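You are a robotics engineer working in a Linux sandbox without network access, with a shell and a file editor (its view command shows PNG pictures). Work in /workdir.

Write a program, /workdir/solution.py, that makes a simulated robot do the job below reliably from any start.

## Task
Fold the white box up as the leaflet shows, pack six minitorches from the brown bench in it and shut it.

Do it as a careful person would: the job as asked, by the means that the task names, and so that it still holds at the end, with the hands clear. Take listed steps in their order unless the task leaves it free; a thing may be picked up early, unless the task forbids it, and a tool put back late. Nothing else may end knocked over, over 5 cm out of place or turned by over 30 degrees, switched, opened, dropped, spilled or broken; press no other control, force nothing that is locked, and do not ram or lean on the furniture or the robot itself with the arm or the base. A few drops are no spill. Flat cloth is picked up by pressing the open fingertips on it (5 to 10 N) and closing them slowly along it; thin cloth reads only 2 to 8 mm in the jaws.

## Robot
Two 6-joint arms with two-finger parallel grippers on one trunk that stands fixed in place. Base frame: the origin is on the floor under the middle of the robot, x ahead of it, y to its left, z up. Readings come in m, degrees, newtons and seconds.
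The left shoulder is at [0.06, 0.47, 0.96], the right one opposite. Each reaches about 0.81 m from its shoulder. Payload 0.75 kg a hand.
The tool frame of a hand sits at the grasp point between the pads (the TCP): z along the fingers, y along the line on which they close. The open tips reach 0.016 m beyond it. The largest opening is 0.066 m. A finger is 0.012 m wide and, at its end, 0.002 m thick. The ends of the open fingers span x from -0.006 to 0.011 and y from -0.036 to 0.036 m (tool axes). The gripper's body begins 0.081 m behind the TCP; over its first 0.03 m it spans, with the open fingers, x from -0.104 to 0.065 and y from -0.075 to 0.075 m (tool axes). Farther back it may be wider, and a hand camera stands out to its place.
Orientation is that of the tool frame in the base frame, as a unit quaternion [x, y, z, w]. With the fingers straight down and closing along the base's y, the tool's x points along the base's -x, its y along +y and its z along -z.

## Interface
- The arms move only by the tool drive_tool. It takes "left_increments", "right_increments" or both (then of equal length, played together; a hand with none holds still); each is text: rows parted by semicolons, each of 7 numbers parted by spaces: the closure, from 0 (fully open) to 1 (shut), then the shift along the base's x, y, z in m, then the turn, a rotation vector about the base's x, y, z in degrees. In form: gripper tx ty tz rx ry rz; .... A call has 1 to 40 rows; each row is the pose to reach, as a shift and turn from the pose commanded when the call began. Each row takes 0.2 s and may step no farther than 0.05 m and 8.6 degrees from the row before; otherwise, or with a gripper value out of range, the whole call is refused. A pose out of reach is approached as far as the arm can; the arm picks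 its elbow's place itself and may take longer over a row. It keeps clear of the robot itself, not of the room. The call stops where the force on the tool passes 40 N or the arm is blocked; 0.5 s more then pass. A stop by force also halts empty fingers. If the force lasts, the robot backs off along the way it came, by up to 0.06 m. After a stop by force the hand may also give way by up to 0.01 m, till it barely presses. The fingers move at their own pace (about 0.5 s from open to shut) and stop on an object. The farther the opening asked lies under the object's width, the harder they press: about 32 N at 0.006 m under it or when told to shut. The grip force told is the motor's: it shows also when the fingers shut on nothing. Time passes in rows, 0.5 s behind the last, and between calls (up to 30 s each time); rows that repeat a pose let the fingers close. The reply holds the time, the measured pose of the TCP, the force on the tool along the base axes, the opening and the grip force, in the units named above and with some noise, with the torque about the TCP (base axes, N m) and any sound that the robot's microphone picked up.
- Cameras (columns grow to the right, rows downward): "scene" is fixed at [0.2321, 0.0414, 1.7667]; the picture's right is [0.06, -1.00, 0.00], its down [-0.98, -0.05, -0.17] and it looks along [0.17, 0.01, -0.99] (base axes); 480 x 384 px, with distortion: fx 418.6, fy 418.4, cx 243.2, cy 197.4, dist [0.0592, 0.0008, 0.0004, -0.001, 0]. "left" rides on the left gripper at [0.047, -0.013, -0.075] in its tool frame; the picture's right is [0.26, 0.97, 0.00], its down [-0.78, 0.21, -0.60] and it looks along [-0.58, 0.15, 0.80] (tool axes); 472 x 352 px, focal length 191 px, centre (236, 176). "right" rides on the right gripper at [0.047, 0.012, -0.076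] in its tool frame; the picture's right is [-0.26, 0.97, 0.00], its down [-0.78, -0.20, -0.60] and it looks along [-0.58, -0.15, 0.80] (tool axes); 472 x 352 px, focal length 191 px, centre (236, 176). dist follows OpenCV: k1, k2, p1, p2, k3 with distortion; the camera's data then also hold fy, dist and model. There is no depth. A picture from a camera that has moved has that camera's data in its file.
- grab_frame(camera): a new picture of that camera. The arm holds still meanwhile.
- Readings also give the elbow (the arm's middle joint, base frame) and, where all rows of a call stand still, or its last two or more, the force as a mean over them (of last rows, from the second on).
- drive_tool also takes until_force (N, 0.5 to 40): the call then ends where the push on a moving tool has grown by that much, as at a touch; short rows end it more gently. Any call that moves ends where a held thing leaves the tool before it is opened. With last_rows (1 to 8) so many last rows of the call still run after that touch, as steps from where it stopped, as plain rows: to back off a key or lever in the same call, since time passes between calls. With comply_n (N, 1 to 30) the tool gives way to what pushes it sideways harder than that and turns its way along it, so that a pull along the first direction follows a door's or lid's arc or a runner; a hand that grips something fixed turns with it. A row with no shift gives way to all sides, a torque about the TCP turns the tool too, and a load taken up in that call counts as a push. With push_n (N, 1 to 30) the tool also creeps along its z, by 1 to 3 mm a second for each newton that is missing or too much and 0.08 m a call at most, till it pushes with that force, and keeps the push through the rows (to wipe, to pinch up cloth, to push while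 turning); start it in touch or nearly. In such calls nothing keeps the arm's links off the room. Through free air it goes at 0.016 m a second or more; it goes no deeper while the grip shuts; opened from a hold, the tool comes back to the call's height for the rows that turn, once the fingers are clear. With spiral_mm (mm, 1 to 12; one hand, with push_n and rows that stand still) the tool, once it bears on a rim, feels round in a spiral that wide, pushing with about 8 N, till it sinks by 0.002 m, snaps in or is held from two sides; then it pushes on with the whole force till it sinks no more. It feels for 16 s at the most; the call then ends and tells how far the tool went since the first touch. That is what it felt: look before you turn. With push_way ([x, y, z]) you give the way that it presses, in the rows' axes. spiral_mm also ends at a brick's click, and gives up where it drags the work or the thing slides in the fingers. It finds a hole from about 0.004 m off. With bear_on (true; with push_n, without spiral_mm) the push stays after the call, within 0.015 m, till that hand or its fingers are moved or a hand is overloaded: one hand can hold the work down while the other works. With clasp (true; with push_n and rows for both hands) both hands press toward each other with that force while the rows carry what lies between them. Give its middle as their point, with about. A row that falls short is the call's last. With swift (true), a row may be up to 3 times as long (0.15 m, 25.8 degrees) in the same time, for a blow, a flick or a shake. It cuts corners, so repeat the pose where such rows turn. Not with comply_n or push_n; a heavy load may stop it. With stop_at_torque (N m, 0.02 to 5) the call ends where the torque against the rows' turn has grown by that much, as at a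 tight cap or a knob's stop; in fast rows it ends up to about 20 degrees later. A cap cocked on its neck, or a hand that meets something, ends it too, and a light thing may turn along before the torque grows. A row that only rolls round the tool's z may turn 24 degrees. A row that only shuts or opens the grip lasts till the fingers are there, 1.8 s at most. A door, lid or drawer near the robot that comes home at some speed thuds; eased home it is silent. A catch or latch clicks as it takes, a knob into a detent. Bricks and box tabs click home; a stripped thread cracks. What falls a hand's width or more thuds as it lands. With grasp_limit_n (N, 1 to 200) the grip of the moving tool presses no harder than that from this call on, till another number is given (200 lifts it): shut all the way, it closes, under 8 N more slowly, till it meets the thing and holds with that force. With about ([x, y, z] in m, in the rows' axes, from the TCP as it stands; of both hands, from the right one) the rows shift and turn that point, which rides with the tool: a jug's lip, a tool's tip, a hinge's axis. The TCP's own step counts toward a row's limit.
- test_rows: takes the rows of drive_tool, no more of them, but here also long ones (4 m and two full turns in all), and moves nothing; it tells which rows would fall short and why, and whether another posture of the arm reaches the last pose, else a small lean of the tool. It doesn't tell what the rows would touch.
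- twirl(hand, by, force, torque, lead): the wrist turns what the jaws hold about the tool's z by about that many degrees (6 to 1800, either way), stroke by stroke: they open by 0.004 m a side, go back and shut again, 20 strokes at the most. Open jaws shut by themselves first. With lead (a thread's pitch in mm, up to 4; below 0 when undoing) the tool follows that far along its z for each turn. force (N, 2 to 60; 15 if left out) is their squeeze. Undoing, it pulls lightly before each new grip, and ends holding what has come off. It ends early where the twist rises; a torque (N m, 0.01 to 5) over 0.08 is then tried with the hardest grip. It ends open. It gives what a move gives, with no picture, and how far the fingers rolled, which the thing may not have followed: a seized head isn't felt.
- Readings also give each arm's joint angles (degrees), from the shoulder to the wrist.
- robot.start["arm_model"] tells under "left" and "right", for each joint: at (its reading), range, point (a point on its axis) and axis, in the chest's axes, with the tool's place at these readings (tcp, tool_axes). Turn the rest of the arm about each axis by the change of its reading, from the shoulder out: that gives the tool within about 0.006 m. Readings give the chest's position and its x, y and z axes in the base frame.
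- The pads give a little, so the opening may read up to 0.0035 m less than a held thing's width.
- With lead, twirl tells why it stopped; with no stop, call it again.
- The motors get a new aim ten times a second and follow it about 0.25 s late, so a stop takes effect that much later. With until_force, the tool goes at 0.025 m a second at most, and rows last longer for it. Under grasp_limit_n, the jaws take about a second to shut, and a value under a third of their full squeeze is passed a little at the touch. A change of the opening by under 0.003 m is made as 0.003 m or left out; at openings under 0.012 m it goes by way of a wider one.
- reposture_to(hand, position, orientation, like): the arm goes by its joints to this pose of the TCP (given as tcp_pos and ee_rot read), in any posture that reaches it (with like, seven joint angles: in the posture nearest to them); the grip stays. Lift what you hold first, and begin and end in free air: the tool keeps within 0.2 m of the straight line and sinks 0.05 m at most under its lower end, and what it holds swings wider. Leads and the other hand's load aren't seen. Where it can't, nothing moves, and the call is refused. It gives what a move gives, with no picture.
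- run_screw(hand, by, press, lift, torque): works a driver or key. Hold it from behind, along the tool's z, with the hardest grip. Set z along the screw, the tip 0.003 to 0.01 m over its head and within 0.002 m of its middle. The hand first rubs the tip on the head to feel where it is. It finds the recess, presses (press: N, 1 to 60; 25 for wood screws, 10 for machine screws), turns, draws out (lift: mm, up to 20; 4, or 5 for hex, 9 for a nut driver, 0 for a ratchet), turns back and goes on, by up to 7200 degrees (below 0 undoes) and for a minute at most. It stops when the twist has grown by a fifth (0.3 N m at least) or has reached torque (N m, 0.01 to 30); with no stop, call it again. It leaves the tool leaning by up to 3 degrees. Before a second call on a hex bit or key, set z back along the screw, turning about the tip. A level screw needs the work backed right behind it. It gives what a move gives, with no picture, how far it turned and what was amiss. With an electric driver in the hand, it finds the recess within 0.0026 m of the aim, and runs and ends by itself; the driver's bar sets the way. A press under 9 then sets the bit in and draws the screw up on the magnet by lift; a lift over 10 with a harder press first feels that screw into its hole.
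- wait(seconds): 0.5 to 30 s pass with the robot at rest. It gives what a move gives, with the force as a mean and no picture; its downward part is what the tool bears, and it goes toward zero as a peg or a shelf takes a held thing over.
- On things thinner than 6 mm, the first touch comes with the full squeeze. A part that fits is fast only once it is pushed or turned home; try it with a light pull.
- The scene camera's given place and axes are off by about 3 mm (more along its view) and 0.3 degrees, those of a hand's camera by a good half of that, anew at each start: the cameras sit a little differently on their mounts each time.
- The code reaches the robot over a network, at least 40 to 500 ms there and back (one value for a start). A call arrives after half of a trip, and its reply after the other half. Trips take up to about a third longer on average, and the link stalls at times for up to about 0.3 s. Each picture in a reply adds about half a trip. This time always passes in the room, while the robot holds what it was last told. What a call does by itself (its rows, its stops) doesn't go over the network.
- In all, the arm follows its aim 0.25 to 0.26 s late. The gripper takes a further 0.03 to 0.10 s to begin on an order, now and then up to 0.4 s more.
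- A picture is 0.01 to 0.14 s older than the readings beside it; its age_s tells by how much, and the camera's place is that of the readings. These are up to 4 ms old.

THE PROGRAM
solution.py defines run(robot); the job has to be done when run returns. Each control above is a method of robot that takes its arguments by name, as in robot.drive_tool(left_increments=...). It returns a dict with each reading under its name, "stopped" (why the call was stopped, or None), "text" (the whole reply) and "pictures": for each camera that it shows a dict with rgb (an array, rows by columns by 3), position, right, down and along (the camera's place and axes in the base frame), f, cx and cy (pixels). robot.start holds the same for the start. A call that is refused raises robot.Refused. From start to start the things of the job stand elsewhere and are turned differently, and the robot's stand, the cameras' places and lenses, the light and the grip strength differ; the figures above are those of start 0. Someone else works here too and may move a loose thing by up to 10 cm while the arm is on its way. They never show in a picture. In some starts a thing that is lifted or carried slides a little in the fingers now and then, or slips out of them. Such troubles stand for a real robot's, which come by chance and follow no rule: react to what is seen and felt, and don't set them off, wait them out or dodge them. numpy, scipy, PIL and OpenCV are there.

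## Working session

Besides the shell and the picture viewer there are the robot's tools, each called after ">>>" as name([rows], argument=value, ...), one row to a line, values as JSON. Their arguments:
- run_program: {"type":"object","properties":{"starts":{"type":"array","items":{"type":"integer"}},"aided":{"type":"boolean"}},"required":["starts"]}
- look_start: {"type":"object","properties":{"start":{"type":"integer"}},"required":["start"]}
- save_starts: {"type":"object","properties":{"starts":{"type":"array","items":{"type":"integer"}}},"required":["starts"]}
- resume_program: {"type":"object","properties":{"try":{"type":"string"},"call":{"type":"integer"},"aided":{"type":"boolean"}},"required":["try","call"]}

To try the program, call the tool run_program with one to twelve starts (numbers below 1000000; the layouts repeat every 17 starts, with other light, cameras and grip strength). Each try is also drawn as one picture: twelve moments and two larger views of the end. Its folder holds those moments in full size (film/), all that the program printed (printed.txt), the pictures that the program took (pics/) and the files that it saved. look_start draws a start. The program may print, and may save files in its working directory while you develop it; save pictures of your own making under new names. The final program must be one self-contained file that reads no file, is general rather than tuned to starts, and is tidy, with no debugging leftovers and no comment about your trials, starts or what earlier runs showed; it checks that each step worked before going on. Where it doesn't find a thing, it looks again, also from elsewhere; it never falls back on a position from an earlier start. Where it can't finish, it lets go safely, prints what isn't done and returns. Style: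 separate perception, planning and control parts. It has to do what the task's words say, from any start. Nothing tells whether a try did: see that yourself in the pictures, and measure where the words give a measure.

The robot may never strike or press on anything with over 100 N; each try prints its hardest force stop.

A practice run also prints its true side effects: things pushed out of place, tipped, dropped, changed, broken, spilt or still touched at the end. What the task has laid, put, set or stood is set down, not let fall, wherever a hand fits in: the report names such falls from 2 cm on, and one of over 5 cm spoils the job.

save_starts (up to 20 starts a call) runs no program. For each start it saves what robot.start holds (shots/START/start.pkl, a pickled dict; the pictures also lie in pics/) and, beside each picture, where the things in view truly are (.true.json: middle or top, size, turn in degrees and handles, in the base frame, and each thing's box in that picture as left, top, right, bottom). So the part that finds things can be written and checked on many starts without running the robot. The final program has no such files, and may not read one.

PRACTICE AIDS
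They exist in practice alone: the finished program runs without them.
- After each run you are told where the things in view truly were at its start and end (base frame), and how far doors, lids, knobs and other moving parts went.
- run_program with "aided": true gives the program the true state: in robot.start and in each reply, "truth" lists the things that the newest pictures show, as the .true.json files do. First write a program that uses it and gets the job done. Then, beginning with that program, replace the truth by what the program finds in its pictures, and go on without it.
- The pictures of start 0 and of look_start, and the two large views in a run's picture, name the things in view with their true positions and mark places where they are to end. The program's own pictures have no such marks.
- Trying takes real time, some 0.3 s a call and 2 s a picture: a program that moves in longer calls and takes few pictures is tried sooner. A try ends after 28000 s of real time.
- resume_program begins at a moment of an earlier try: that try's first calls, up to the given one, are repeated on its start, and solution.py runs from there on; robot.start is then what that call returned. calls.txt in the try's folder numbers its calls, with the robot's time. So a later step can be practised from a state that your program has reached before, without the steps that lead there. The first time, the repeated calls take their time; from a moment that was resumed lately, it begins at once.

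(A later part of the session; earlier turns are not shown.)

```bash
cd /workdir; for s in 2 5 15 1 12; do echo "== $s"; sed -n '/STEP 7/,/STEP 8/p' runs/061_start$s/trace.txt | sed -E 's/l\[[^]]*\] e\[[^]]*\] g[0-9./]* F-?[0-9]* r/r/' | cut -c1-190 | head -$([ $s = 2 ] && echo 26 || echo 13); done
```

```text
== 2
STEP 7 fold up the front wall and roll it 351s
  see#127 left ok 1.00 x1  d(-6 2 1) NS66 NFE77 NBE91/92 FS66/66 FFE77/78 FBE94/93
#128 365s side held l[102  34  16] e[ 0 -1  2] g3.6/6 F-0 | 382 228 742 y-1 t0 NBE92 FFE78 FS83 FBE93
#130 372s lifted r[  22 -205   23] e[0 0 0] g0.0/16 F5 | 373 229 781 y-1 t19 NFE77 FFE78 FS85 FBE93
#133 381s raised r[  33 -156   56] e[-1  1  0] g0.0/17 F-8 | 338 127 747 y-2 t3 NFE77 front27 ridge8 inner7 back4 FFE80 FS88 FBE93
#134 388s swept r[-12 -71  51] e[-7  1  5] g51.2/0 F12 | 333 133 741 y-5 t0 NFE129 front92 ridge67 inner11 FFE114 FS88 FBE93
#136 399s dithered r[-10 -69  52] e[-4  3  1] g48.8/0 F-3 | 333 133 741 y-4 t0 NFE98 front90 ridge75 inner6 FFE90 FS89 FBE93
#137 401s astride r[ -8 -68  33] e[-3  4  6] g43.2/1 F10 | 333 133 741 y-4 t0 NFE92 front90 ridge98 inner24 FFE90 FS90 FBE93
#139 407s pinched r[ -6 -79  13] e[0 5 6] g19.8/20 F0 | 330 122 742 y-1 t0 NFE90 front89 ridge88 inner76 FFE90 FS89 FBE93
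A mishap (fold up the front wall and roll it): the right hand does not hold the rolled wall.
  see#144 left ok 0.98 x21 [0.98, 0.97, 0.98, 0.98] d(-5 1 0) front47 ridge89/54 inner90/38 NS67/67 NFE77/79 NBE92/91 FS67/68 FFE77 FBE94/93
  see#146 left ok 1.00 x1  d(-5 2 0) front46/51 ridge89/54 inner90/38 NS67 NFE77 NBE92 FS68/68 FFE77/78 FBE94/93
#147 433s side held l[103  35  15] e[1 0 1] g2.3/16 F-0 | 333 122 742 y-1 t0 front50 ridge54 inner38 FFE86 FS88 FBE93
#150 446s swept r[-18 -60  63] e[-13  12  18] g51.8/0 F16 | 333 122 741 y-1 t0 NFE115 NS71 front74 ridge62 inner31 FFE88 FS90 FBE93
#152 458s dithered r[-18 -63  60] e[-13   8  10] g51.5/0 F3 | 333 122 741 y-1 t0 NFE117 NS76 front69 ridge70 inner31 FFE88 FS90 FBE93
#153 460s astride r[-17 -52  56] e[-12  19  29] g42.6/0 F24 | 333 122 741 y-1 t0 NFE145 NS91 front85 ridge74 inner26 FFE89 FS90 FBE93
#155 471s dithered r[-16 -65  58] e[-11   7   8] g50.2/1 F2 | 333 122 741 y-1 t0 NFE120 NS82 front66 ridge74 inner34 FFE88 FS90 FBE93
#156 473s astride r[-15 -56  55] e[-10  15  28] g43.9/1 F25 | 333 122 741 y-1 t0 NFE138 NS92 front78 ridge79 inner27 FFE89 FS90 FBE93
#158 484s dithered r[-14 -68  56] e[-8  4  6] g49.8/0 F-0 | 333 122 741 y-1 t0 NFE112 NS88 front61 ridge78 inner38 FFE88 FS90 FBE93
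#159 487s astride r[-12 -62  54] e[-7 10 27] g43.9/2 F26 | 333 122 741 y-1 t0 NFE122 NS92 front70 ridge81 inner33 FFE89 FS90 FBE93
#161 498s dithered r[-12 -69  55] e[-7  3  5] g49.8/0 F-1 | 333 122 741 y-1 t0 NFE102 NS88 front59 ridge77 inner39 FFE88 FS90 FBE93
#162 500s astride r[-11 -63  54] e[-6  9 27] g44.6/2 F26 | 333 122 741 y-1 t0 NFE112 NS91 front68 ridge77 inner38 FFE98 FS90 FBE93
A mishap (fold up the front wall and roll it): the inner wall is jammed on an ear.
  see#167 left ok 0.99 x23 [0.97, 0.98, 0.98, 0.99] d(-4 1 0) front45 ridge89/54 inner90/39 NS67/66 NFE77/82 NBE94/91 FS68/67 FFE77 FBE94/93
  see#169 left ok 0.98 x0  d(-4 2 0) front45/49 ridge89/54 inner90/39 NS66 NFE77 NBE94/91 FS67/67 FFE77/78 FBE94/93
#170 526s side held l[102  -1  16] e[ 1 -1  2] g2.3/15 F-0 | 326 121 742 y-1 t0 front48 ridge54 inner39 NBE91 FFE86 FS89 FBE93
== 5
STEP 7 fold up the front wall and roll it 378s
  see#136 left ok 0.99 x1  d(-1 1 0) NS66 NFE78 NBE89/92 FS73/73 FFE77/78 FBE93/92
#137 387s side held l[102  35  16] e[1 0 2] g2.2/16 F1 | 388 230 742 y0 t0 NBE92 FFE78 FS90 FBE92
#139 394s lifted r[  21 -205   23] e[0 0 0] g0.0/16 F6 | 380 229 776 y0 t23 NFE77 FFE78 FS88 FBE92
#142 403s raised r[  27 -153   57] e[0 1 1] g0.0/16 F-10 | 340 122 742 y-2 t0 NFE77 inner7 ridge8 front36 FFE87 FS91 FBE92
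#143 409s swept r[-14 -70  50] e[-9  2  5] g50.9/0 F11 | 339 123 741 y-2 t0 NFE132 inner12 ridge70 front92 FFE114 FS90 FBE92
#145 420s dithered r[-10 -69  52] e[-5  3  2] g48.8/0 F-2 | 339 123 742 y-2 t0 NFE90 inner6 ridge80 front86 FFE89 FS91 FBE92
#146 422s astride r[ -9 -70  29] e[-4  2  1] g43.6/0 F6 | 339 123 741 y-2 t0 NFE90 inner29 ridge97 front88 NS90 FFE90 FS91 FBE92
#148 427s pinched r[ -7 -79  10] e[-2  4  3] g19.4/19 F-1 | 338 119 744 y-1 t1 NFE90 inner82 ridge83 front89 NS89 FFE90 FS91 FBE92
A mishap (fold up the front wall and roll it): the right hand does not hold the rolled wall.
  see#153 left ok 0.93 x10 [0.92, 0.92, 0.93, 0.93] d(-1 1 -0) front52 ridge53/55 inner50/41 NS67/68 NFE78/80 NBE91/92 FS73/73 FFE77 FBE93/92
  see#155 left ok 0.98 x1  d(-1 1 -0) front51/51 ridge53/55 inner50/41 NS68 NFE78 NBE91 FS73/73 FFE77/78 FBE93/92
#156 452s side held l[103  35  17] e[1 0 3] g2.2/17 F0 | 337 118 742 y0 t0 inner41 ridge54 front49 FFE87 FS90 FBE92
== 15
STEP 7 fold up the front wall and roll it 400s
  see#139 left ok 1.00 x3  d(-0 1 -0) NS67 NFE78 NBE91/92 FS67/67 FFE78/78 FBE93/92
#140 414s side held l[103  36  16] e[1 1 2] g2.9/6 F0 | 380 232 742 y0 t0 NBE92 FBE92 FS87 FFE78
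#142 422s lifted r[  22 -205   23] e[0 0 1] g0.0/18 F5 | 371 231 782 y1 t20 NFE78 FBE92 FS88 FFE78
#145 430s raised r[  28 -153   57] e[-2  2  1] g0.0/18 F-8 | 334 124 745 y-2 t2 inner7 NFE78 ridge8 front32 back2 FBE92 FS89 FFE84
#146 437s swept r[-13 -68  52] e[-8  4  6] g51.4/0 F11 | 326 135 741 y-8 t0 inner12 NFE127 ridge66 front91 FBE92 FS87 FFE111
#148 448s dithered r[-11 -68  53] e[-6  4  3] g48.7/0 F-3 | 326 135 741 y-8 t0 inner6 NFE96 ridge75 front89 FBE92 FS88 FFE90
#149 451s astride r[ -9 -66  34] e[-3  6  7] g43.7/0 F8 | 326 135 741 y-8 t0 inner27 NFE91 ridge98 front90 FBE92 FS90 FFE90
#151 456s pinched r[ -4 -80  13] e[1 3 6] g20.8/20 F-1 | 324 118 741 y-2 t0 inner73 NFE90 ridge89 front89 FBE92 FS89 FFE90
A mishap (fold up the front wall and roll it): the right hand does not hold the rolled wall.
  see#156 left ok 0.99 x21 [0.96, 0.96, 0.98, 0.99] d(2 0 0) front48 ridge89/55 inner90/37 NS67/67 NFE78/78 NBE93/91 FS68/68 FFE78 FBE92/92
  see#158 left ok 1.00 x1  d(2 1 -0) front47/51 ridge89/55 inner90/37 NS67 NFE78 NBE93 FS68/68 FFE78/78 FBE92/92
#159 483s side held l[104  35  17] e[2 0 3] g2.1/18 F0 | 327 117 742 y-1 t0 inner37 ridge54 front50 FBE92 FS89 FFE86
== 1
STEP 7 fold up the front wall and roll it 342s
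  see#128 left ok 1.00 x1  d(-6 2 0) NS67 NFE76 NBE92/91 FS70/70 FFE77/78 FBE92/91
#129 350s side held l[104  37  17] e[3 2 3] g2.0/28 F-1 | 389 229 742 y0 t0 FFE78 NBE91 FS90 FBE91
#131 357s lifted r[  19 -205   23] e[-3  0  1] g0.0/26 F5 | 377 229 781 y1 t19 NFE77 FFE78 FS92 FBE91
#134 365s raised r[  28 -154   58] e[-1  1  2] g0.0/26 F-8 | 343 119 741 y-1 t0 inner7 ridge8 NFE77 FFE86 front38 FS90 FBE91
#135 371s swept r[-13 -71  49] e[-8  1  4] g51.6/0 F12 | 342 120 741 y-1 t0 inner13 ridge71 NFE132 NS81 FFE115 front92 FS90 FBE91
#137 382s dithered r[ -7 -70  53] e[-2  2  3] g48.9/0 F-4 | 343 119 741 y-1 t0 inner7 ridge82 NFE90 FFE89 front84 FS90 FBE91
#138 384s astride r[ -7 -70  29] e[-2  2  2] g43.2/0 F7 | 343 119 741 y-1 t0 inner33 ridge92 NFE89 NS90 FFE89 front87 FS90 FBE91
#140 390s pinched r[ -8 -83   7] e[-3  0  0] g9.0/28 F-7 | 343 119 742 y-1 t0 inner109 ridge71 NFE90 NS88 FFE90 front90 FS90 FBE91
   #142 SAYS ['heard: click, click']
#142 397s slid r[ -7 -86   4] e[-1 -2 -5] g9.0/12 F22 | 343 117 741 y0 t0 inner98 ridge83 NFE90 NS89 FFE90 front90 FS90 FBE91
  see#152 left ok 0.95 x1  d(-6 2 -0) front89 ridge90/90 inner90/89 NS88/89 NFE90/90 NBE92/90 FS90/90 FFE90 FBE92/91
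MARK 8 152
== 12
STEP 7 fold up the front wall and roll it 358s
  see#141 left ok 1.00 x1  d(-4 2 0) NS66 NFE76 NBE91/91 FS67/67 FFE77/77 FBE92/92
#142 366s side held l[103  35  15] e[1 0 2] g1.8/26 F-1 | 387 229 742 y0 t0 FFE77 FS90 NBE91 FBE92
#144 373s lifted r[  20 -205   23] e[-2  0  1] g0.0/26 F5 | 376 229 783 y0 t19 NFE77 FFE77 FS92 FBE92
#147 381s raised r[  28 -155   57] e[-1  0  1] g0.0/26 F-8 | 340 121 741 y-1 t0 front34 ridge9 NFE77 inner8 FFE85 FS90 FBE91
#148 387s swept r[-12 -72  50] e[-7  0  4] g50.8/0 F11 | 340 122 741 y-2 t0 front92 ridge69 NFE131 inner13 FFE114 FS90 FBE91
#150 397s dithered r[ -9 -72  50] e[-4  0  0] g49.0/0 F-4 | 340 121 741 y-2 t0 front86 ridge82 NFE89 inner7 FFE89 FS90 FBE91
#151 399s astride r[ -6 -70  30] e[-1  2  3] g43.2/0 F7 | 340 121 741 y-2 t0 front87 ridge91 NFE89 inner32 NS90 FFE89 FS90 FBE91
#153 404s pinched r[ -7 -82  10] e[-2  2  3] g11.9/28 F1 | 339 120 742 y-1 t0 front90 ridge70 NFE90 inner104 NS88 FFE90 FS90 FBE91
   #155 SAYS ['heard: click, click']
#155 411s slid r[ -6 -87   4] e[-1 -3 -5] g9.0/13 F22 | 338 118 741 y0 t0 front90 ridge81 NFE90 inner100 NS89 FFE90 FS90 FBE91
  see#165 left ok 0.95 x1  d(-3 3 -0) front88 ridge90/89 inner90/90 NS88/89 NFE90/90 NBE91/90 FS90/90 FFE90 FBE92/91
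MARK 8 165
```

```bash
cd /workdir && for s in 13 1 12; do echo "== $s"; sed -n '/STEP 13/,$p' runs/061_start$s/trace.txt | sed -E 's/ (NS|FS|NFE|FFE|front|inner|ridge)(8[5-9]|9[0-4])(\/[0-9]+)?//g' | cut -c1-210 | head -$([ $s = 13 ] && echo 22 || echo 13); done; grep -h "horn\|behind" runs/060*/trace.txt | cut -c1-150; ls runs/061_start13/film
```

```text
== 13
STEP 13 shut the box 1009s
  see#384 right ok 0.61 x2  d(1 3 -0) back30 lid4/2 flap70/69 NBE91 NW91/89 FBE91 FW90/89
#385 1024s horn l[  1 267 125] e[1 1 0] g0.0/21 F1 r[ -2 -83  36] e[-2 -1 -2] g19.8/1 F5 | 335 116 741 y0 t0 flap69 FW89
#386 1032s up l[ 2 73 68] e[ 2 -2  4] g65.9/1 F7 r[ -2 -82  33] e[-2 -2 -5] g19.5/0 F3 | 336 114 741 y0 t0 NBE92 lid40 back91 FBE92 FW89
#388 1036s behind l[ 2 70 60] e[2 3 0] g65.9/1 F4 r[  -1 -148  137] e[-1 -1  1] g63.7/0 F-5 | 336 114 741 y0 t0 NBE92 NW89 lid49 flap69 back91 FBE92 FW89
#389 1040s low l[ 0 68 59] e[ 0  1 -2] g65.9/0 F3 r[ -1 -79  86] e[-1  1  4] g63.7/0 F3 | 336 114 741 y0 t0 NBE92 lid70 flap69 back91 FBE92
#390 1043s pushed l[ 0 68 59] e[ 0  1 -2] g65.9/1 F3 r[ -2 -59  83] e[-2  2  4] g25.0/1 F-3 | 334 121 741 y0 t0 NBE89 lid79 flap89 back86 FBE89
#391 1044s in l[ 0 68 59] e[ 0  1 -2] g65.9/1 F3 r[ -1 -60  78] e[-1  4  9] g22.7/3 F8 | 334 121 741 y0 t0 NBE89 lid80 flap90 back86 FBE89
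#392 1050s pressed l[ 0 68 59] e[ 0  1 -2] g65.9/0 F3 r[  0 -70  76] e[ 0 18 30] g52.8/4 F24 | 334 121 741 y0 t0 NBE89 lid80 flap88 back86 FBE89
  see#397 left ok 0.79 x9 [0.79, 0.64, 0.79, 0.38, 0.56, 0.41] d(-2 1 0) back44/47 lid48/45 flap72/69 NBE91/89 NW92/89 FBE91/89 FW90/89
Not yet done: shut the box.
  see#400 right ok 0.65 x3  d(-1 1 0) back45 lid47/45 flap72/69 NBE91 NW91 FBE91 FW90/89
#401 1080s horn l[  0 267 125] e[0 0 0] g0.0/23 F3 r[ -1 -83  36] e[-1 -2 -2] g20.8/1 F6 | 333 112 741 y0 t0 NBE89 lid45 FBE89
   #402 SAYS ['stopped in row 29 (left hand): the force on the tool passed its limit at 42 N (the readings are from after the']
A mishap (shut the box): a move was cut short (stopped in row 29 (left hand): the force on the tool passed its limit at 42 N (the readings are from after the stop); the commanded pose is now the measured one).
  see#409 left ok 0.88 x1 [0.88, 0.71, 0.32, 0.31, 0.71, 0.88] d(-1 2 1) back53/52 lid47/48 flap72/69 NBE91/92 NW92/89 FBE91/92 FW90/89
  see#411 left ok 0.88 x1  d(-1 2 0) back52 lid47/48 flap72 NBE91 NW92 FBE91/92 FW91/89
#412 1113s side held l[102 -34  17] e[0 1 3] g1.9/29 F3 | 341 103 741 y-1 t0 back52 FBE92 FW89
  see#416 left ok 0.88 x1  d(0 3 0) back52/51 lid48/48 flap72/69 NBE91/92 NW91/89 FBE91/92 FW91/89
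  see#419 right ok 0.72 x1  d(0 3 0) back52/51 lid47/48 flap72 NBE91 NW90 FBE92 FW91/89
#420 1137s horn l[  0 266 124] e[0 0 0] g0.0/23 F2 r[ -2 -83  36] e[-2 -1 -2] g19.8/1 F4 | 335 113 741 y0 t0 NBE92 lid48 FBE92
   #421 SAYS ['stopped in row 29 (left hand): the force on the tool passed its limit at 47 N (the readings are from after the']
== 1
STEP 13 shut the box 957s
  see#371 right ok 0.73 x1  d(-5 3 -0) back32 lid3/1 flap71/69 NBE90 NW89/89 FBE89 FW90/89
#372 972s horn l[  1 268 124] e[ 1  1 -1] g0.0/25 F4 r[ -3 -84  35] e[-3 -3 -3] g20.2/2 F6 | 341 115 741 y0 t0 flap69 FW89
#373 980s up l[ 1 75 66] e[1 0 2] g66.0/0 F6 r[ -1 -84  32] e[-1 -5 -7] g20.0/1 F5 | 344 111 741 y0 t0 NBE90 back90 lid40 FBE90 FW89
#375 984s behind l[ 1 69 60] e[1 2 0] g66.0/0 F5 r[   0 -148  139] e[ 0 -1  3] g63.8/0 F-4 | 345 107 741 y1 t0 NBE90 back90 NW89 flap69 lid47 FBE90 FW89
#376 988s low l[ 0 68 59] e[ 0  0 -1] g66.0/0 F3 r[  1 -80  85] e[1 0 3] g63.8/0 F2 | 345 107 741 y1 t0 NBE90 back90 flap69 lid70 FBE90
#377 991s pushed l[ 0 68 59] e[ 0  0 -2] g66.0/0 F4 r[ -1 -59  84] e[-1  2  5] g24.4/0 F-4 | 343 116 741 y0 t0 NBE89 back86 flap99 lid78 FBE89
#378 992s in l[ 0 68 59] e[ 0  0 -2] g66.0/0 F3 r[  0 -63  70] e[0 0 2] g23.1/1 F3 | 343 117 741 y0 t0 NBE89 back86 flap91 lid83 FBE89
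#379 998s pressed l[ 0 68 59] e[ 0  0 -2] g66.0/0 F2 r[ -2 -93  39] e[-2 -4 -6] g51.7/1 F5 | 343 116 741 y0 t0 NBE92 back90 flap88 lid92 FBE90
  see#384 left ok 1.00 x1 [0.31, 1.0, 0.68, 0.3, 0.51, 0.68] d(-9 4 0) back91/90 lid92/92 flap71 NBE90/92 NW89/89 FBE89/90 FW90/89
MARK end 384
The end
== 12
STEP 13 shut the box 972s
  see#391 right ok 0.75 x3  d(-3 3 -0) back31 flap72/69 NBE93 NW91/88 FBE90 FW90/89
#392 987s horn l[  2 268 125] e[2 1 0] g0.0/26 F3 r[ -1 -84  35] e[-1 -3 -3] g20.5/1 F5 | 340 115 741 y0 t0 flap69 FW89
#393 995s up l[ 2 74 67] e[ 2 -1  3] g65.9/1 F6 r[  1 -84  31] e[ 1 -6 -7] g19.4/10 F5 | 349 110 741 y-2 t0 back78 NW87 NBE91 lid59 FBE92
#395 998s behind l[ 0 69 60] e[0 1 0] g65.9/0 F5 r[  -1 -147  137] e[-1 -1  1] g63.7/0 F-4 | 349 110 741 y-2 t0 back85 NW87 flap70 NBE91 lid59 FBE92 FW88
#396 1003s low l[ 0 68 60] e[ 0  0 -1] g65.5/0 F3 r[  1 -81  84] e[ 1 -1  2] g63.7/0 F2 | 349 110 741 y-2 t0 back90 flap70 NBE91 lid71 FBE92
#397 1005s pushed l[ 0 68 59] e[ 0  0 -1] g65.9/0 F3 r[ -2 -60  83] e[-2  1  4] g24.8/0 F-4 | 348 115 741 y-2 t0 back86 flap99 NBE89 lid78 FBE89
#398 1007s in l[ 0 68 59] e[ 0  0 -1] g65.5/0 F3 r[ -1 -64  69] e[-1  0  1] g22.3/2 F5 | 348 116 741 y-2 t0 back86 flap94 NBE89 lid83 FBE89
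#399 1012s pressed l[ 0 68 59] e[ 0  0 -1] g65.5/0 F3 r[ -3 -92  39] e[-3 -4 -7] g52.2/1 F5 | 348 115 741 y-2 t0 back90 flap88 NBE92 lid92 FBE92
  see#404 left ok 1.00 x3 [0.43, 1.0, 0.62, 0.34, 0.53, 0.62] d(-6 3 -0) back90/90 lid92/92 flap72/88 NBE93/92 NW91/88 FBE90/92 FW90
MARK end 404
The end
#407 1022s horn l[  2 266 124] e[ 1  0 -1] g0.0/26 F3 r[ -2 -82  37] e[-2 -1 -2] g20.7/1 F6 | 340 120 741 y0 t0 NS89 inner92 ridge87 front89 flap69 FW
#410 1033s behind l[ 2 71 60] e[ 2  3 -1] g66.0/0 F5 r[  -1 -146  138] e[-1  1  1] g64.3/0 F-4 | 340 117 741 y0 t0 ridge87 NBE91 back91 NW89 flap68 li
00_0s.png
01_46s.png
02_86s.png
03_150s.png
04_215s.png
05_356s.png
06_501s.png
07_699s.png
08_767s.png
09_910s.png
10_1032s.png
11_1215s.png
```

```bash
cd /workdir && sed -n '/STEP 2/,/STEP 3/p' runs/061_start12/trace.txt | cut -c1-170; grep -B3 -A3 "not seen" runs/061_start12/trace.txt | cut -c1-170; for s in 1 2 5 12 13 15; do echo $s $(grep -c " ok " runs/061_start$s/trace.txt) $(grep "BAD" runs/061_start$s/trace.txt | awk '{print $1,$2,$4,$5}' | head -8) "low:" $(grep -E " ok 0\.[67]" runs/061_start$s/trace.txt | awk '{print $1,substr($2,1,1),$4}'| sed 's/see//' | head -12); done; grep -h "bent" runs/061_start{1,12,13}/trace.txt | grep -E "NW|FW|flap" | cut -c1-170
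```

```text
STEP 2 fold in the far back ear 176s
  see#80 right BAD 0.55 x0  d(-4 2 -0) NS65/65 FS66/67
  see#80 right BAD 0.58 x0  d(-4 2 -0) NS65/65 FS66/67
  see#81 right BAD 0.57 x0  d(-4 2 -0) NS65/65 FS66/67
  see#81 right BAD 0.56 x0  d(-4 2 -0) NS65/65 FS66/67
A mishap (fold in the far back ear): the box is not where it was.
  see#84 left ok 0.96 x0  d(-4 3 -0) NS65/65 FS66/67
  see#86 right BAD 0.55 x0  d(-4 3 -0) NS65/65 FS66/67
  see#86 right BAD 0.55 x0  d(-4 3 -0) NS65/65 FS66/67
  see#87 right BAD 0.55 x0  d(-4 3 -0) NS65/65 FS66/67
  see#87 right BAD 0.54 x0  d(-4 3 -0) NS65/65 FS66/67
#88 200s held r[ -59 -173    5] e[ 1 -1 -1] g0.0/24 F16 | 386 230 742 y0 t0 NS65 FS67
  see#90 left ok 0.94 x2  d(-3 3 0) NS65 FS67/67
#91 208s took far back ear l[102 124  31] e[0 1 2] g2.2/21 F-0 r[ -60 -174    5] e[ 1 -1  0] g0.0/24 F15 | 386 229 742 y0 t0 FS89
#93 218s bent l[89 44 31] e[-2 -1  1] g2.5/21 F5 r[ -60 -174    5] e[ 1 -1  0] g0.0/23 F16 | 386 229 742 y0 t0 FS88 FBE161
  see#98 left ok 0.95 x1  d(-4 2 -0) NS65/65 FS67 FBE92/92
MARK 3 98
STEP 3 fold in the far front ear 232s
#348 880s laid r[  -7 -142    3] e[-1 -1 -2] g36.7/0 F3 | 340 118 741 y0 t0 front89 ridge86 inner93 NS89 FS89 flap69 NBE90 FBE91
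  see#352 left ok 0.77 x1  d(-3 2 -0) back32/33 flap71/69 NBE92/90 NW91/88 FBE89/91 FW88/89
torches [(-43, 1, 0), (-39, 43, 2), (36, 45, 1), (41, 3, 3), (287, -380, -21), (-6, -140, 2)]
! not seen
  see#358 left ok 0.75 x0  d(-3 2 -0) back32/33 flap71/69 NBE92/90 NW91/88 FBE89/91 FW88/89
torches [(-44, 1, 0), (-39, 43, 2), (36, 45, 1), (41, 2, 2), (288, -380, -18), (-16, -234, 4)]
#364 922s gripped (0, -1) -14 False l[ -19 -232    5] e[-2  2 -4] g29.5/33 F3 | 340 118 741 y0 t0 front89 ridge86 inner93 NS89 FS89 back33 NW88 NBE90 FW89
1 57 low: #74 r 0.73 #371 r 0.73
2 36 low:
5 36 low:
12 58 see#80 right 0.55 x0 see#80 right 0.58 x0 see#81 right 0.57 x0 see#81 right 0.56 x0 see#86 right 0.55 x0 see#86 right 0.55 x0 see#87 right 0.55 x0 see#87 right 0.54 x0 low: #115 l 0.75 #261 l 0.79 #291 l 0.76 #321 l 0.76 #337 l 0.77 #352 l 0.77 #358 l 0.75 #371 l 0.75 #387 l 0.77 #388 l 0.77 #391 r 0.75
13 68 low: #231 l 0.79 #318 l 0.71 #332 l 0.71 #347 l 0.71 #362 l 0.73 #380 l 0.78 #381 l 0.77 #384 r 0.61 #397 l 0.79 #400 r 0.65 #419 r 0.72 #438 r 0.69
15 40 low:
#175 498s bent l[ 70 233 117] e[ 4  6 -1] g3.2/33 F-0 r[-11 -84  15] e[-1 -1  1] g8.3/33 F13 | 341 117 742 y4 t0 inner92 ridge89 NFE90 FFE90 front90 flap-16 lid-4 FW155
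#192 550s bent l[-67 229 116] e[-1  1 -1] g2.1/33 F2 r[ -9 -84  15] e[ 1 -1  1] g8.3/33 F14 | 341 117 742 y-17 t0 inner92 ridge88 NFE90 FFE90 front90 NW158 flap-18
#209 600s bent l[  0 245 128] e[ 0 -1  0] g1.8/33 F4 r[ -9 -84  15] e[ 1 -1  1] g8.3/33 F11 | 343 116 741 y0 t0 inner93 ridge88 NFE90 FFE90 front90 NW89 flap124 lid2
#187 510s bent l[ 70 234 117] e[4 6 0] g3.2/33 F4 r[-12 -84  14] e[-2  0  0] g8.3/33 F12 | 337 119 743 y3 t1 front90 ridge89 inner92 NS89 FFE90 flap-16 lid-4 FW155
#205 560s bent l[-66 228 117] e[0 0 1] g2.2/33 F1 r[ -7 -85  14] e[ 3 -1  0] g8.3/33 F13 | 340 117 742 y-16 t0 front90 ridge88 inner92 NS89 FFE90 NW154 flap-11
#223 610s bent l[  0 246 127] e[ 0 -1  0] g1.8/33 F4 r[-10 -85  14] e[ 0 -2  0] g8.3/34 F11 | 340 117 741 y0 t0 front90 ridge87 inner93 FFE90 NW88 flap124 lid2 FW89
#190 539s bent l[ 71 234 118] e[5 6 1] g3.2/29 F4 r[-11 -83  15] e[-1  0  1] g8.3/29 F14 | 335 119 742 y4 t0 NFE90 inner91 ridge89 front90 FFE90 lid-3 flap-16 FW155
#207 593s bent l[-68 229 117] e[-2  1  0] g2.6/29 F1 r[ -9 -84  15] e[ 1 -1  1] g8.3/29 F13 | 336 117 742 y-17 t0 NFE90 inner92 ridge89 front90 FFE90 NW158 flap-18
#224 648s bent l[  0 244 127] e[ 0 -2 -1] g1.9/29 F3 r[ -9 -84  15] e[ 1 -1  1] g8.3/29 F12 | 336 117 742 y0 t0 NFE90 inner92 ridge88 front90 FFE90 lid3 flap123 FW89
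```

```bash
cd /workdir && ls && wc -l src/*.py exp/dev.py && cat mk.sh && cat exp/dev.py && cat src/a_geom.py
```

```text
__pycache__
exp
mk.sh
mont.py
out.sh
pics
runs
shots
solution.py
src
src_old1
src_old2
start0
v
   351 src/a_geom.py
   462 src/b_see.py
   333 src/c_plan.py
   204 src/d_ctl.py
   731 src/e_job.py
    77 exp/dev.py
  2158 total
#!/bin/sh
# mk.sh first last [run-prefix]  (steps first..last-1; from that run's mark) ; or mk.sh eN run mark
cd /workdir; cat src/[a-f]_*.py exp/dev.py > solution.py
case $1 in e*) cat exp/$1.py >> solution.py; R=$2; M=$3;; *) echo "def main(robot): steps(robot,$1,$2)" >> solution.py; R=$3; M=$1;; esac
if [ -n "$R" ]; then f=$(ls runs/$R*/mark_$M.pkl); echo "STATE='$(base64 -w0 $f)'" >> solution.py; grep "MARK $M " $(dirname $f)/trace.txt; echo $f; else echo "STATE=None" >> solution.py; fi
python3 -m py_compile solution.py

import pickle, time, builtins, traceback
np.set_printoptions(precision=1,suppress=True,linewidth=200)
NAMES={'left side':'near side','right side':'far side','left back ear':'near back ear','left front ear':'near front ear','right back ear':'far back ear','right front ear':'far front ear','back wall':'back','front wall':'front','wall top':'ridge','inner wall':'inner','lid':'lid','lid flap':'flap','left lid wing':'near wing','right lid wing':'far wing'}
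def print(*a,**k):
    with open('trace.txt','a') as f: builtins.print(*a,file=f)
    if a and str(a[0]).startswith(('TROUBLE','!','A mishap','Not yet','Giving','The ')): builtins.print(*a)
def short(n): return ''.join(w[0] for w in n.split()).upper() if ' ' in n else n
class Rec:
    def __init__(s,robot):
        s.base=0; s.r=robot; s.start=robot.start; s.log=[('start',{},robot.start)]; s.Refused=robot.Refused; s.truth={}; s.tbox=None; s.fresh=set(); s.t=0; s.eat(robot.start)
    def eat(s,r):
        s.t=r.get('time_s',s.t)
        if 'truth' in r: s.fresh=set()
        for t in r.get('truth',[]):
            if t['name']=='white box': s.tbox=t
            elif t['name'].startswith('white box') and 'now' in t: s.truth[NAMES[t['name'][10:]]]=t['now']; s.fresh.add(NAMES[t['name'][10:]])
    def __getattr__(s,n):
        f=getattr(s.r,n)
        def g(**k):
            r=f(**k); s.log.append((n,k,r)); s.eat(r)
            odd=[l for l in r.get('text','').split('\n') if l and not l.startswith(('left_','right_','chest','time','left j','right j','stops so far','truth'))]
            if odd and n!='grab_frame': print('   #%d SAYS'%s.ncalls(),[o[:110] for o in odd])
            return r
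        return g
    def note(s,*a): s.log.append(('note',{},a))
    def ncalls(s): return s.base+sum(1 for l in s.log if l[0] not in('note','start'))
    def save(s):
        for l in s.log:
            if l[0]!='note' and 'pictures' in l[2]:
                for p in l[2]['pictures'].values(): p['rgb']=np.asarray(p['rgb'],np.uint8)
        pickle.dump(s.log,open('log.pkl','wb'))
def truebox(r):
    b=r.tbox
    return '%d %d %d y%d t%d'%(*np.round(np.array(b['centre'])*1000),b['yaw'],b['tilt']) if b else ''
def tell(job,tag):
    rig=job.rig; r=rig.robot; Bi=inverse(rig.belief.box()); o=[]
    for h in HANDS:
        p=carry(Bi@rig.tool(h),TIP)*1000
        if p[2]<250 and abs(p[1])<400: o.append('%s%s e%s g%.1f/%.0f F%.0f'%(h[0],np.round(p).astype(int),np.round(Bi[:3,:3]@rig.error(h)*1000).astype(int),rig.arms[h].gap*1000,rig.squeeze(h),rig.force(h)[2]))
    print('#%d %.0fs'%(r.ncalls(),r.t),tag,*o,'|',truebox(r),' '.join('%s%.0f'%(short(n),a) for n,a in r.truth.items() if abs(a)>2 and n in r.fresh))
Skills.tell=tell
REC=[None]
_observe=Belief.observe
def observe(B,view,q,gaps):
    r=REC[0]
    if r is None: return _observe(B,view,q,gaps)
    r.note('belief',view.name,{k:(v.copy() if hasattr(v,'copy') else v) for k,v in B.__dict__.items() if k!='chains'},q,gaps,r.ncalls(),dict(r.truth),r.tbox)
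    ok=_observe(B,view,q,gaps); b=B.x[:3]; t=r.tbox
    err='d(%.0f %.0f %.0f)'%(*(b[:2]-t['centre'][:2])*1000,np.degrees(b[2])-t['yaw']) if t else '(%.0f %.0f %.0f)'%(*b[:2]*1000,np.degrees(b[2]))
    print('  see#%d'%r.ncalls(),view.name,'ok' if ok else 'BAD','%.2f x%.0f'%B.last[:2],B.last[2] if len(B.last[2])>1 else '',err,' '.join('%s%.0f%s'%(short(n),a,'/%.0f'%r.truth[n] if n in r.fresh else '') for n,a in B.angles().items() if abs(a)>2 and B.doubt(n)>0.1))
    return ok
Belief.observe=observe
def mark(rig,name):
    r=rig.robot
    blob=pickle.dumps((rig.__dict__|{'robot':None,'troubles':None,'reply':{k:v for k,v in rig.reply.items() if k not in('pictures','truth')},'arms':{h:a.__dict__|{'chain':a.chain.__dict__} for h,a in rig.arms.items()},'belief':{k:v for k,v in rig.belief.__dict__.items() if k!='chains'}},r.ncalls(),r.truth,r.tbox))
    open('mark_%s.pkl'%name,'wb').write(blob); print('MARK',name,r.ncalls())
def restore(robot):
    import base64
    d,robot.base,robot.truth,robot.tbox=pickle.loads(base64.b64decode(STATE))
    def make(c,d): o=c.__new__(c); o.__dict__.update(d); return o
    arms={h:make(Arm,a|{'chain':make(Chain,a['chain'])}) for h,a in d['arms'].items()}
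    return make(Rig,d|{'robot':robot,'troubles':(Trouble,robot.Refused),'arms':arms,'belief':make(Belief,d['belief']|{'chains':{h:a.chain for h,a in arms.items()}})})
def steps(robot,first=0,last=99):
    rig=restore(robot) if STATE else Rig(robot); skills=Skills(rig)
    if not STATE: skills.begin()
    for k,step in list(enumerate(steps_of(rig)))[first:last]:
        mark(rig,str(k)); print('STEP',k,step[0],'%.0fs'%robot.t); skills.carry_out(*step)
    mark(rig,'end')
    for side in HANDS: skills.fly(side,PARK[side])
    print('The end')
def run(robot):
    r=REC[0]=Rec(robot)
    try: main(r)
    except Trouble as e: print('TROUBLE',e)
    except Exception: print('TROUBLE',traceback.format_exc()[-900:])
    finally: r.save()
import functools
import itertools
import re

import cv2
import numpy as np
from scipy.ndimage import map_coordinates
from scipy.spatial import ConvexHull
from scipy.spatial.transform import Rotation

MM = 0.001
HANDS = ("left", "right")
BENCH = 0.74
UP = np.array([0.0, 0.0, 1.0])


class Trouble(Exception):
    """A step that could not be brought about."""


def other_hand(side):
    return HANDS[1 - HANDS.index(side)]


# ======================================================================================
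# Geometry (poses are 4 x 4 matrices, in metres)
# ======================================================================================

def unit(v):
    v = np.asarray(v, float)
    return v / np.linalg.norm(v)


def cross(a, b):
    return np.array([a[1] * b[2] - a[2] * b[1], a[2] * b[0] - a[0] * b[2], a[0] * b[1] - a[1] * b[0]])


def spin(rotvec):
    return cv2.Rodrigues(np.asarray(rotvec, float))[0]


def turn(axis, degrees):
    return spin(unit(axis) * np.radians(degrees))


def rotvec(R):
    return Rotation.from_matrix(R).as_rotvec()


def pose(p=(0, 0, 0), R=None):
    T = np.eye(4)
    T[:3, 3] = p
    if R is not None:
        T[:3, :3] = R
    return T


def inverse(T):
    return pose(-T[:3, :3].T @ T[:3, 3], T[:3, :3].T)


def carry(T, points):
    return np.asarray(points, float) @ T[:3, :3].T + T[:3, 3]


def nudge(six):
    """The pose of a small shift (first three) and turn (last three)."""
    return pose(six[:3], spin(six[3:]))


def blend(A, B, share):
    R = spin(rotvec(B[:3, :3] @ A[:3, :3].T) * share) @ A[:3, :3]
    return pose(A[:3, 3] + share * (B[:3, 3] - A[:3, 3]), R)


def axes(z, y):
    """Tool axes from the way the fingers point and, roughly, the line they close on."""
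    z = unit(z)
    y = unit(np.asarray(y, float) - z * np.dot(y, z))
    return np.column_stack([cross(y, z), y, z])


def angle_between(A, B):
    return np.degrees(np.arccos(np.clip((np.trace(B[:3, :3] @ A[:3, :3].T) - 1) / 2, -1, 1)))


def sin(degrees):
    return np.sin(np.radians(degrees))


def cos(degrees):
    return np.cos(np.radians(degrees))


def wrap(radians):
    return (radians + np.pi) % (2 * np.pi) - np.pi


class Solid:
    """A convex body, kept as its corners and the planes that bound it."""

    def __init__(self, corners):
        self.corners = np.asarray(corners, float)
        hull = ConvexHull(self.corners)
        self.planes = np.unique(hull.equations.round(7), axis=0)
        self.edges = {tuple(sorted(set(hull.simplices[i]) & set(hull.simplices[j])))
                      for i, around in enumerate(hull.neighbors) for j in around
                      if hull.equations[i, :3] @ hull.equations[j, :3] < 0.999}

    @functools.cache
    def skin(self, spacing):
        """Points along its edges."""
        ends = [self.corners[list(edge)] for edge in self.edges]
        return np.concatenate([np.linspace(a, b, int(np.linalg.norm(b - a) / spacing) + 2) for a, b in ends])

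    def hit(self, origins, rays):
        """How far each ray goes till it enters; infinite where it passes by."""
        slope = np.atleast_2d(rays) @ self.planes[:, :3].T
        slope[np.abs(slope) < 1e-9] = 1e-9
        reach = -(origins @ self.planes[:, :3].T + self.planes[:, 3]) / slope
        enter = np.where(slope < 0, reach, -np.inf).max(1)
        leave = np.where(slope > 0, reach, np.inf).min(1)
        return np.where((enter < leave) & (leave > 0), enter, np.inf)

    def distance(self, points):
        """A lower bound of the distance to each point; below zero inside."""
        return (points @ self.planes[:, :3].T + self.planes[:, 3]).max(-1)


# ======================================================================================
# Model of the arms
# ======================================================================================

JOINT_LOW = np.radians([-175, -104, 2, -175, -105, -175])
JOINT_HIGH = np.radians([175, 70, 178, 175, 126, 175])


def _about_y(a):
    c, s = np.cos(a), np.sin(a)
    return np.array([[c, 0, s], [0, 1, 0], [-s, 0, c]])


def _about_z(a):
    c, s = np.cos(a), np.sin(a)
    return np.array([[c, -s, 0], [s, c, 0], [0, 0, 1]])


class Chain:
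    """Kinematics of one arm: shoulder, elbow and a spherical wrist."""

    UPPER = np.array([0.0598, 0.0, 0.3])
    FORE, HAND = 0.2996, 0.1997

    def __init__(self, side, start):
        self.sign = -1.0 if side == "left" else 1.0
        self.shoulder = np.array(start["arm_model"][side]["point"][1]) + np.array(start["chest position"])

    def links(self, q):
        """The tool's pose, the elbow, the wrist and the six joint axes."""
        upper = _about_z(self.sign * q[0]) @ _about_y(q[1])
        fore = upper @ _about_y(q[2])
        pitch = fore @ _about_z(self.sign * q[3]) @ _about_y(q[4])
        elbow = self.shoulder + upper @ self.UPPER
        wrist = elbow + fore[:, 2] * self.FORE
        tool = pose(wrist + pitch[:, 2] * self.HAND, pitch @ _about_z(self.sign * q[5]))
        lines = np.array([self.sign * UP, upper[:, 1], upper[:, 1], self.sign * fore[:, 2], pitch[:, 1],
                          self.sign * pitch[:, 2]])
        return tool, elbow, wrist, lines

    def tool(self, q):
        return self.links(q)[0]

    def jacobian(self, q):
        tool, elbow, wrist, lines = self.links(q)
        pivots = np.array([self.shoulder, self.shoulder, elbow, wrist, wrist, wrist])
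        return np.vstack([np.cross(lines, tool[:3, 3] - pivots).T, lines.T])

    def levers(self, q):
        """For each joint, the lever arms of weights at the elbow, the wrist and the tool."""
        tool, elbow, wrist, lines = self.links(q)
        pivots = np.array([self.shoulder, self.shoulder, elbow, wrist, wrist, wrist])
        out = np.array([-np.cross(lines, p - pivots)[:, 2] for p in (elbow, wrist, tool[:3, 3])]).T
        out[2:, 0] = 0
        return out

    def joints(self, T):
        """Joint angles for a pose, with the elbow up and the wrist bent down; None if too far."""
        w = T[:3, 3] - T[:3, 2] * self.HAND - self.shoulder
        span, upper, offset = np.linalg.norm(w), np.linalg.norm(self.UPPER), np.arctan2(self.UPPER[0], self.UPPER[2])
        if not 0.08 < span < upper + self.FORE - 1e-4:
            return None
        swing = np.arctan2(w[1], w[0])
        lift = np.arctan2(np.hypot(w[0], w[1]), w[2]) - offset
        lift -= np.arccos((upper ** 2 + span ** 2 - self.FORE ** 2) / (2 * upper * span))
        bend = np.pi + offset - np.arccos((upper ** 2 + self.FORE ** 2 - span ** 2) / (2 * upper * self.FORE))
        M = (_about_z(swing) @ _about_y(lift + bend)).T @ T[:3, :3]
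        return np.array([self.sign * swing, lift, bend, self.sign * np.arctan2(M[1, 2], M[0, 2]),
                         np.arccos(np.clip(M[2, 2], -1, 1)), self.sign * np.arctan2(M[2, 1], -M[2, 0])])


def joint_room(q):
    """How far joint angles are from their limits, the stretched arm and the straight wrist (radians); below zero if too near."""
    if q is None:
        return -1.0
    return min((q - JOINT_LOW - 0.05).min(), (JOINT_HIGH - 0.02 - q).min(), (q[2] - 0.35) / 3, q[4] - 0.1)


def read_pose(reply, side):
    return pose(reply[side + "_tcp_pos"], Rotation.from_quat(reply[side + "_ee_rot"]).as_matrix())


def read_joints(chain, reply, side):
    """The joint angles of a reply, sharpened by the finer reading of the tool's pose."""
    q = np.radians(np.delete(reply[side + "_joint angles"], 2))
    tool, read = chain.tool(q), read_pose(reply, side)
    weight = 1 / np.array([0.1 * MM] * 3 + [0.0007] * 3)
    misfit = np.r_[read[:3, 3] - tool[:3, 3], rotvec(read[:3, :3] @ tool[:3, :3].T)] * weight
    J = chain.jacobian(q) * weight[:, None]
    return q + np.linalg.solve(J.T @ J + np.eye(6) / 0.0005 ** 2, J.T @ misfit)


OPEN_GAP = 0.066
FINGER = np.array([(x, y, z) for z, xs, ys in ((16, (-2.6, 7.4), (0.2, 2.2)), (-36, (-21, 19), (5, 23)),
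                                               (-55, (-27, 30), (7, 26)), (-81, (-20, 26), (7, 26)))
                   for x in xs for y in ys]) * MM
TIP = np.array([2.4, 0, 16]) * MM


def finger_corners(gap, sign):
    return (FINGER + [0, gap / 2, 0]) * [1, sign, 1]


def _block(xs, ys, zs):
    return Solid(np.array([(x, y, z) for x in xs for y in ys for z in zs]) * MM)


FINGERS = {sign: Solid(finger_corners(0, sign)) for sign in (1, -1)}
RAIL = _block((-26, 30), (-77, 77), (-112, -79))
MOTOR = _block((-30, 30), (-30, 30), (-215, -112))
BULGE = _block((-106, -30), (-25, 25), (-150, -92))
CAMERA = _block((40, 68), (-28, 28), (-105, -72))
FOREARM = _block((-28, 28), (-28, 28), (-20, 320))


TRUNK_FRONT, TRUNK_TOP = 0.171, 0.866


def hand_bodies(tool, gap):
    fingers = [(FINGERS[sign], tool @ pose([0, sign * gap / 2, 0])) for sign in (1, -1)]
    return fingers + [(solid, tool) for solid in (RAIL, MOTOR, BULGE, CAMERA)]


def arm_bodies(chain, q, tool, gap):
    _, elbow, wrist, lines = chain.links(q)
    return hand_bodies(tool, gap) + [(FOREARM, pose(elbow, axes(wrist - elbow, lines[2]))),
                                     (FOREARM, pose(chain.shoulder, axes(elbow - chain.shoulder, lines[2])))]


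# ======================================================================================
# Model of the box (its frame: the middle of the floor at bench level, x across the floor's
# long side and away from the robot, y toward the lid)
# ======================================================================================

CARD = 2.7 * MM


class Panel:
    def __init__(self, parent, hinge, outward, outline):
        self.parent = parent
        self.hinge = np.array([hinge[0] * MM, hinge[1] * MM, CARD / 2])
        self.outward = np.array([*outward, 0.0])
        self.axis = cross(self.outward, UP)
        self.outline = np.array(outline) * MM
        self.solid = Solid([(*p, z) for p in self.outline for z in (0, CARD)])
        points, along = [], []
        for a, b in zip(self.outline, np.roll(self.outline, -1, 0)):
            count = int(np.linalg.norm(b - a) / (4.5 * MM))
            for k in range(count if count > 1 else 0):
                for z in (0, CARD):
                    points.append([*(a + (b - a) * (k + 0.75) / (count + 0.5)), z])
                    along.append([*unit(b - a), 0])
        self.rim, self.rim_along = np.array(points), np.array(along)

    def fold(self, degrees):
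        R = turn(self.axis, degrees)
        return pose(self.hinge - R @ self.hinge, R)


def _panels():
    def across(*half):
        return list(half) + [(-x, y) for x, y in half[::-1]]

    panels = {
        "floor": Panel(None, (0, 0), (0, 1), across((101.5, -86.5), (101.5, 86.5))),
        "front": Panel("floor", (0, -86.5), (0, -1), across((102.5, -134.7), (102.5, -86.5))),
        "ridge": Panel("front", (0, -134.7), (0, -1), across((99, -141.4), (99, -134.7))),
        "inner": Panel("ridge", (0, -141.4), (0, -1), across((96, -189), (99, -141.4))),
        "back": Panel("floor", (0, 86.5), (0, 1), across((101.5, 86.5), (101.5, 134.7))),
        "lid": Panel("back", (0, 134.7), (0, 1), across((97.5, 134.7), (97.5, 298))),
        "flap": Panel("lid", (0, 298), (0, 1), across((92, 298), (80, 336))),
    }
    for name, s in (("near", -1), ("far", 1)):
        def sided(*outline):
            return [(s * x, y) for x, y in outline]

        panels[name + " side"] = Panel("floor", (s * 101.5, 0), (s, 0),
                                       sided((101.5, -83), (149.6, -83), (149.6, 83), (101.5, 83)))
        panels[name + " front ear"] = Panel(name + " side", (0, -83), (0, -1),
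                                            sided((104, -83), (148, -83), (148, -124), (138, -144), (104, -144)))
        panels[name + " back ear"] = Panel(name + " side", (0, 83), (0, 1),
                                           sided((104, 83), (147, 83), (147, 119), (138, 137.5), (104, 137.5)))
        panels[name + " wing"] = Panel("lid", (s * 97.3, 0), (s, 0),
                                       sided((97.3, 290.5), (137, 275), (137, 182), (127.5, 163), (114, 147),
                                             (97.3, 138.5)))
    return panels


PANELS = _panels()
CREASES = [name for name in PANELS if name != "floor"]


def _is_cut(name):
    """For each point of a panel's rim, whether the card is cut there and not creased."""
    rim, cut = PANELS[name].rim, True
    for other in CREASES:
        if name in (other, PANELS[other].parent):
            cut &= np.abs((rim - PANELS[other].hinge) @ PANELS[other].outward) > 0.5 * MM
    return cut


IS_CUT = np.concatenate([_is_cut(name) for name in PANELS])


def unfold(angles, base=np.eye(4)):
    """Where each panel of the flat blank is carried by the given crease angles (degrees)."""
    frames = {"floor": base}
    for name in CREASES:
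        frames[name] = frames[PANELS[name].parent] @ PANELS[name].fold(angles.get(name, 0.0))
    return frames


TORCH = Solid(np.array([(sx * x, sy * y, z) for x, y, z in ((37, 11, 3), (33, 15, 3), (37, 11, 16), (33, 15, 16), (33, 11, 0), (33, 11, 19))
                        for sx in (1, -1) for sy in (1, -1)]) * MM)


def lying(x, y, yaw, level=BENCH):
    return pose([x, y, level], _about_z(yaw))


def heading(T):
    return np.arctan2(T[1, 0], T[0, 0])
```

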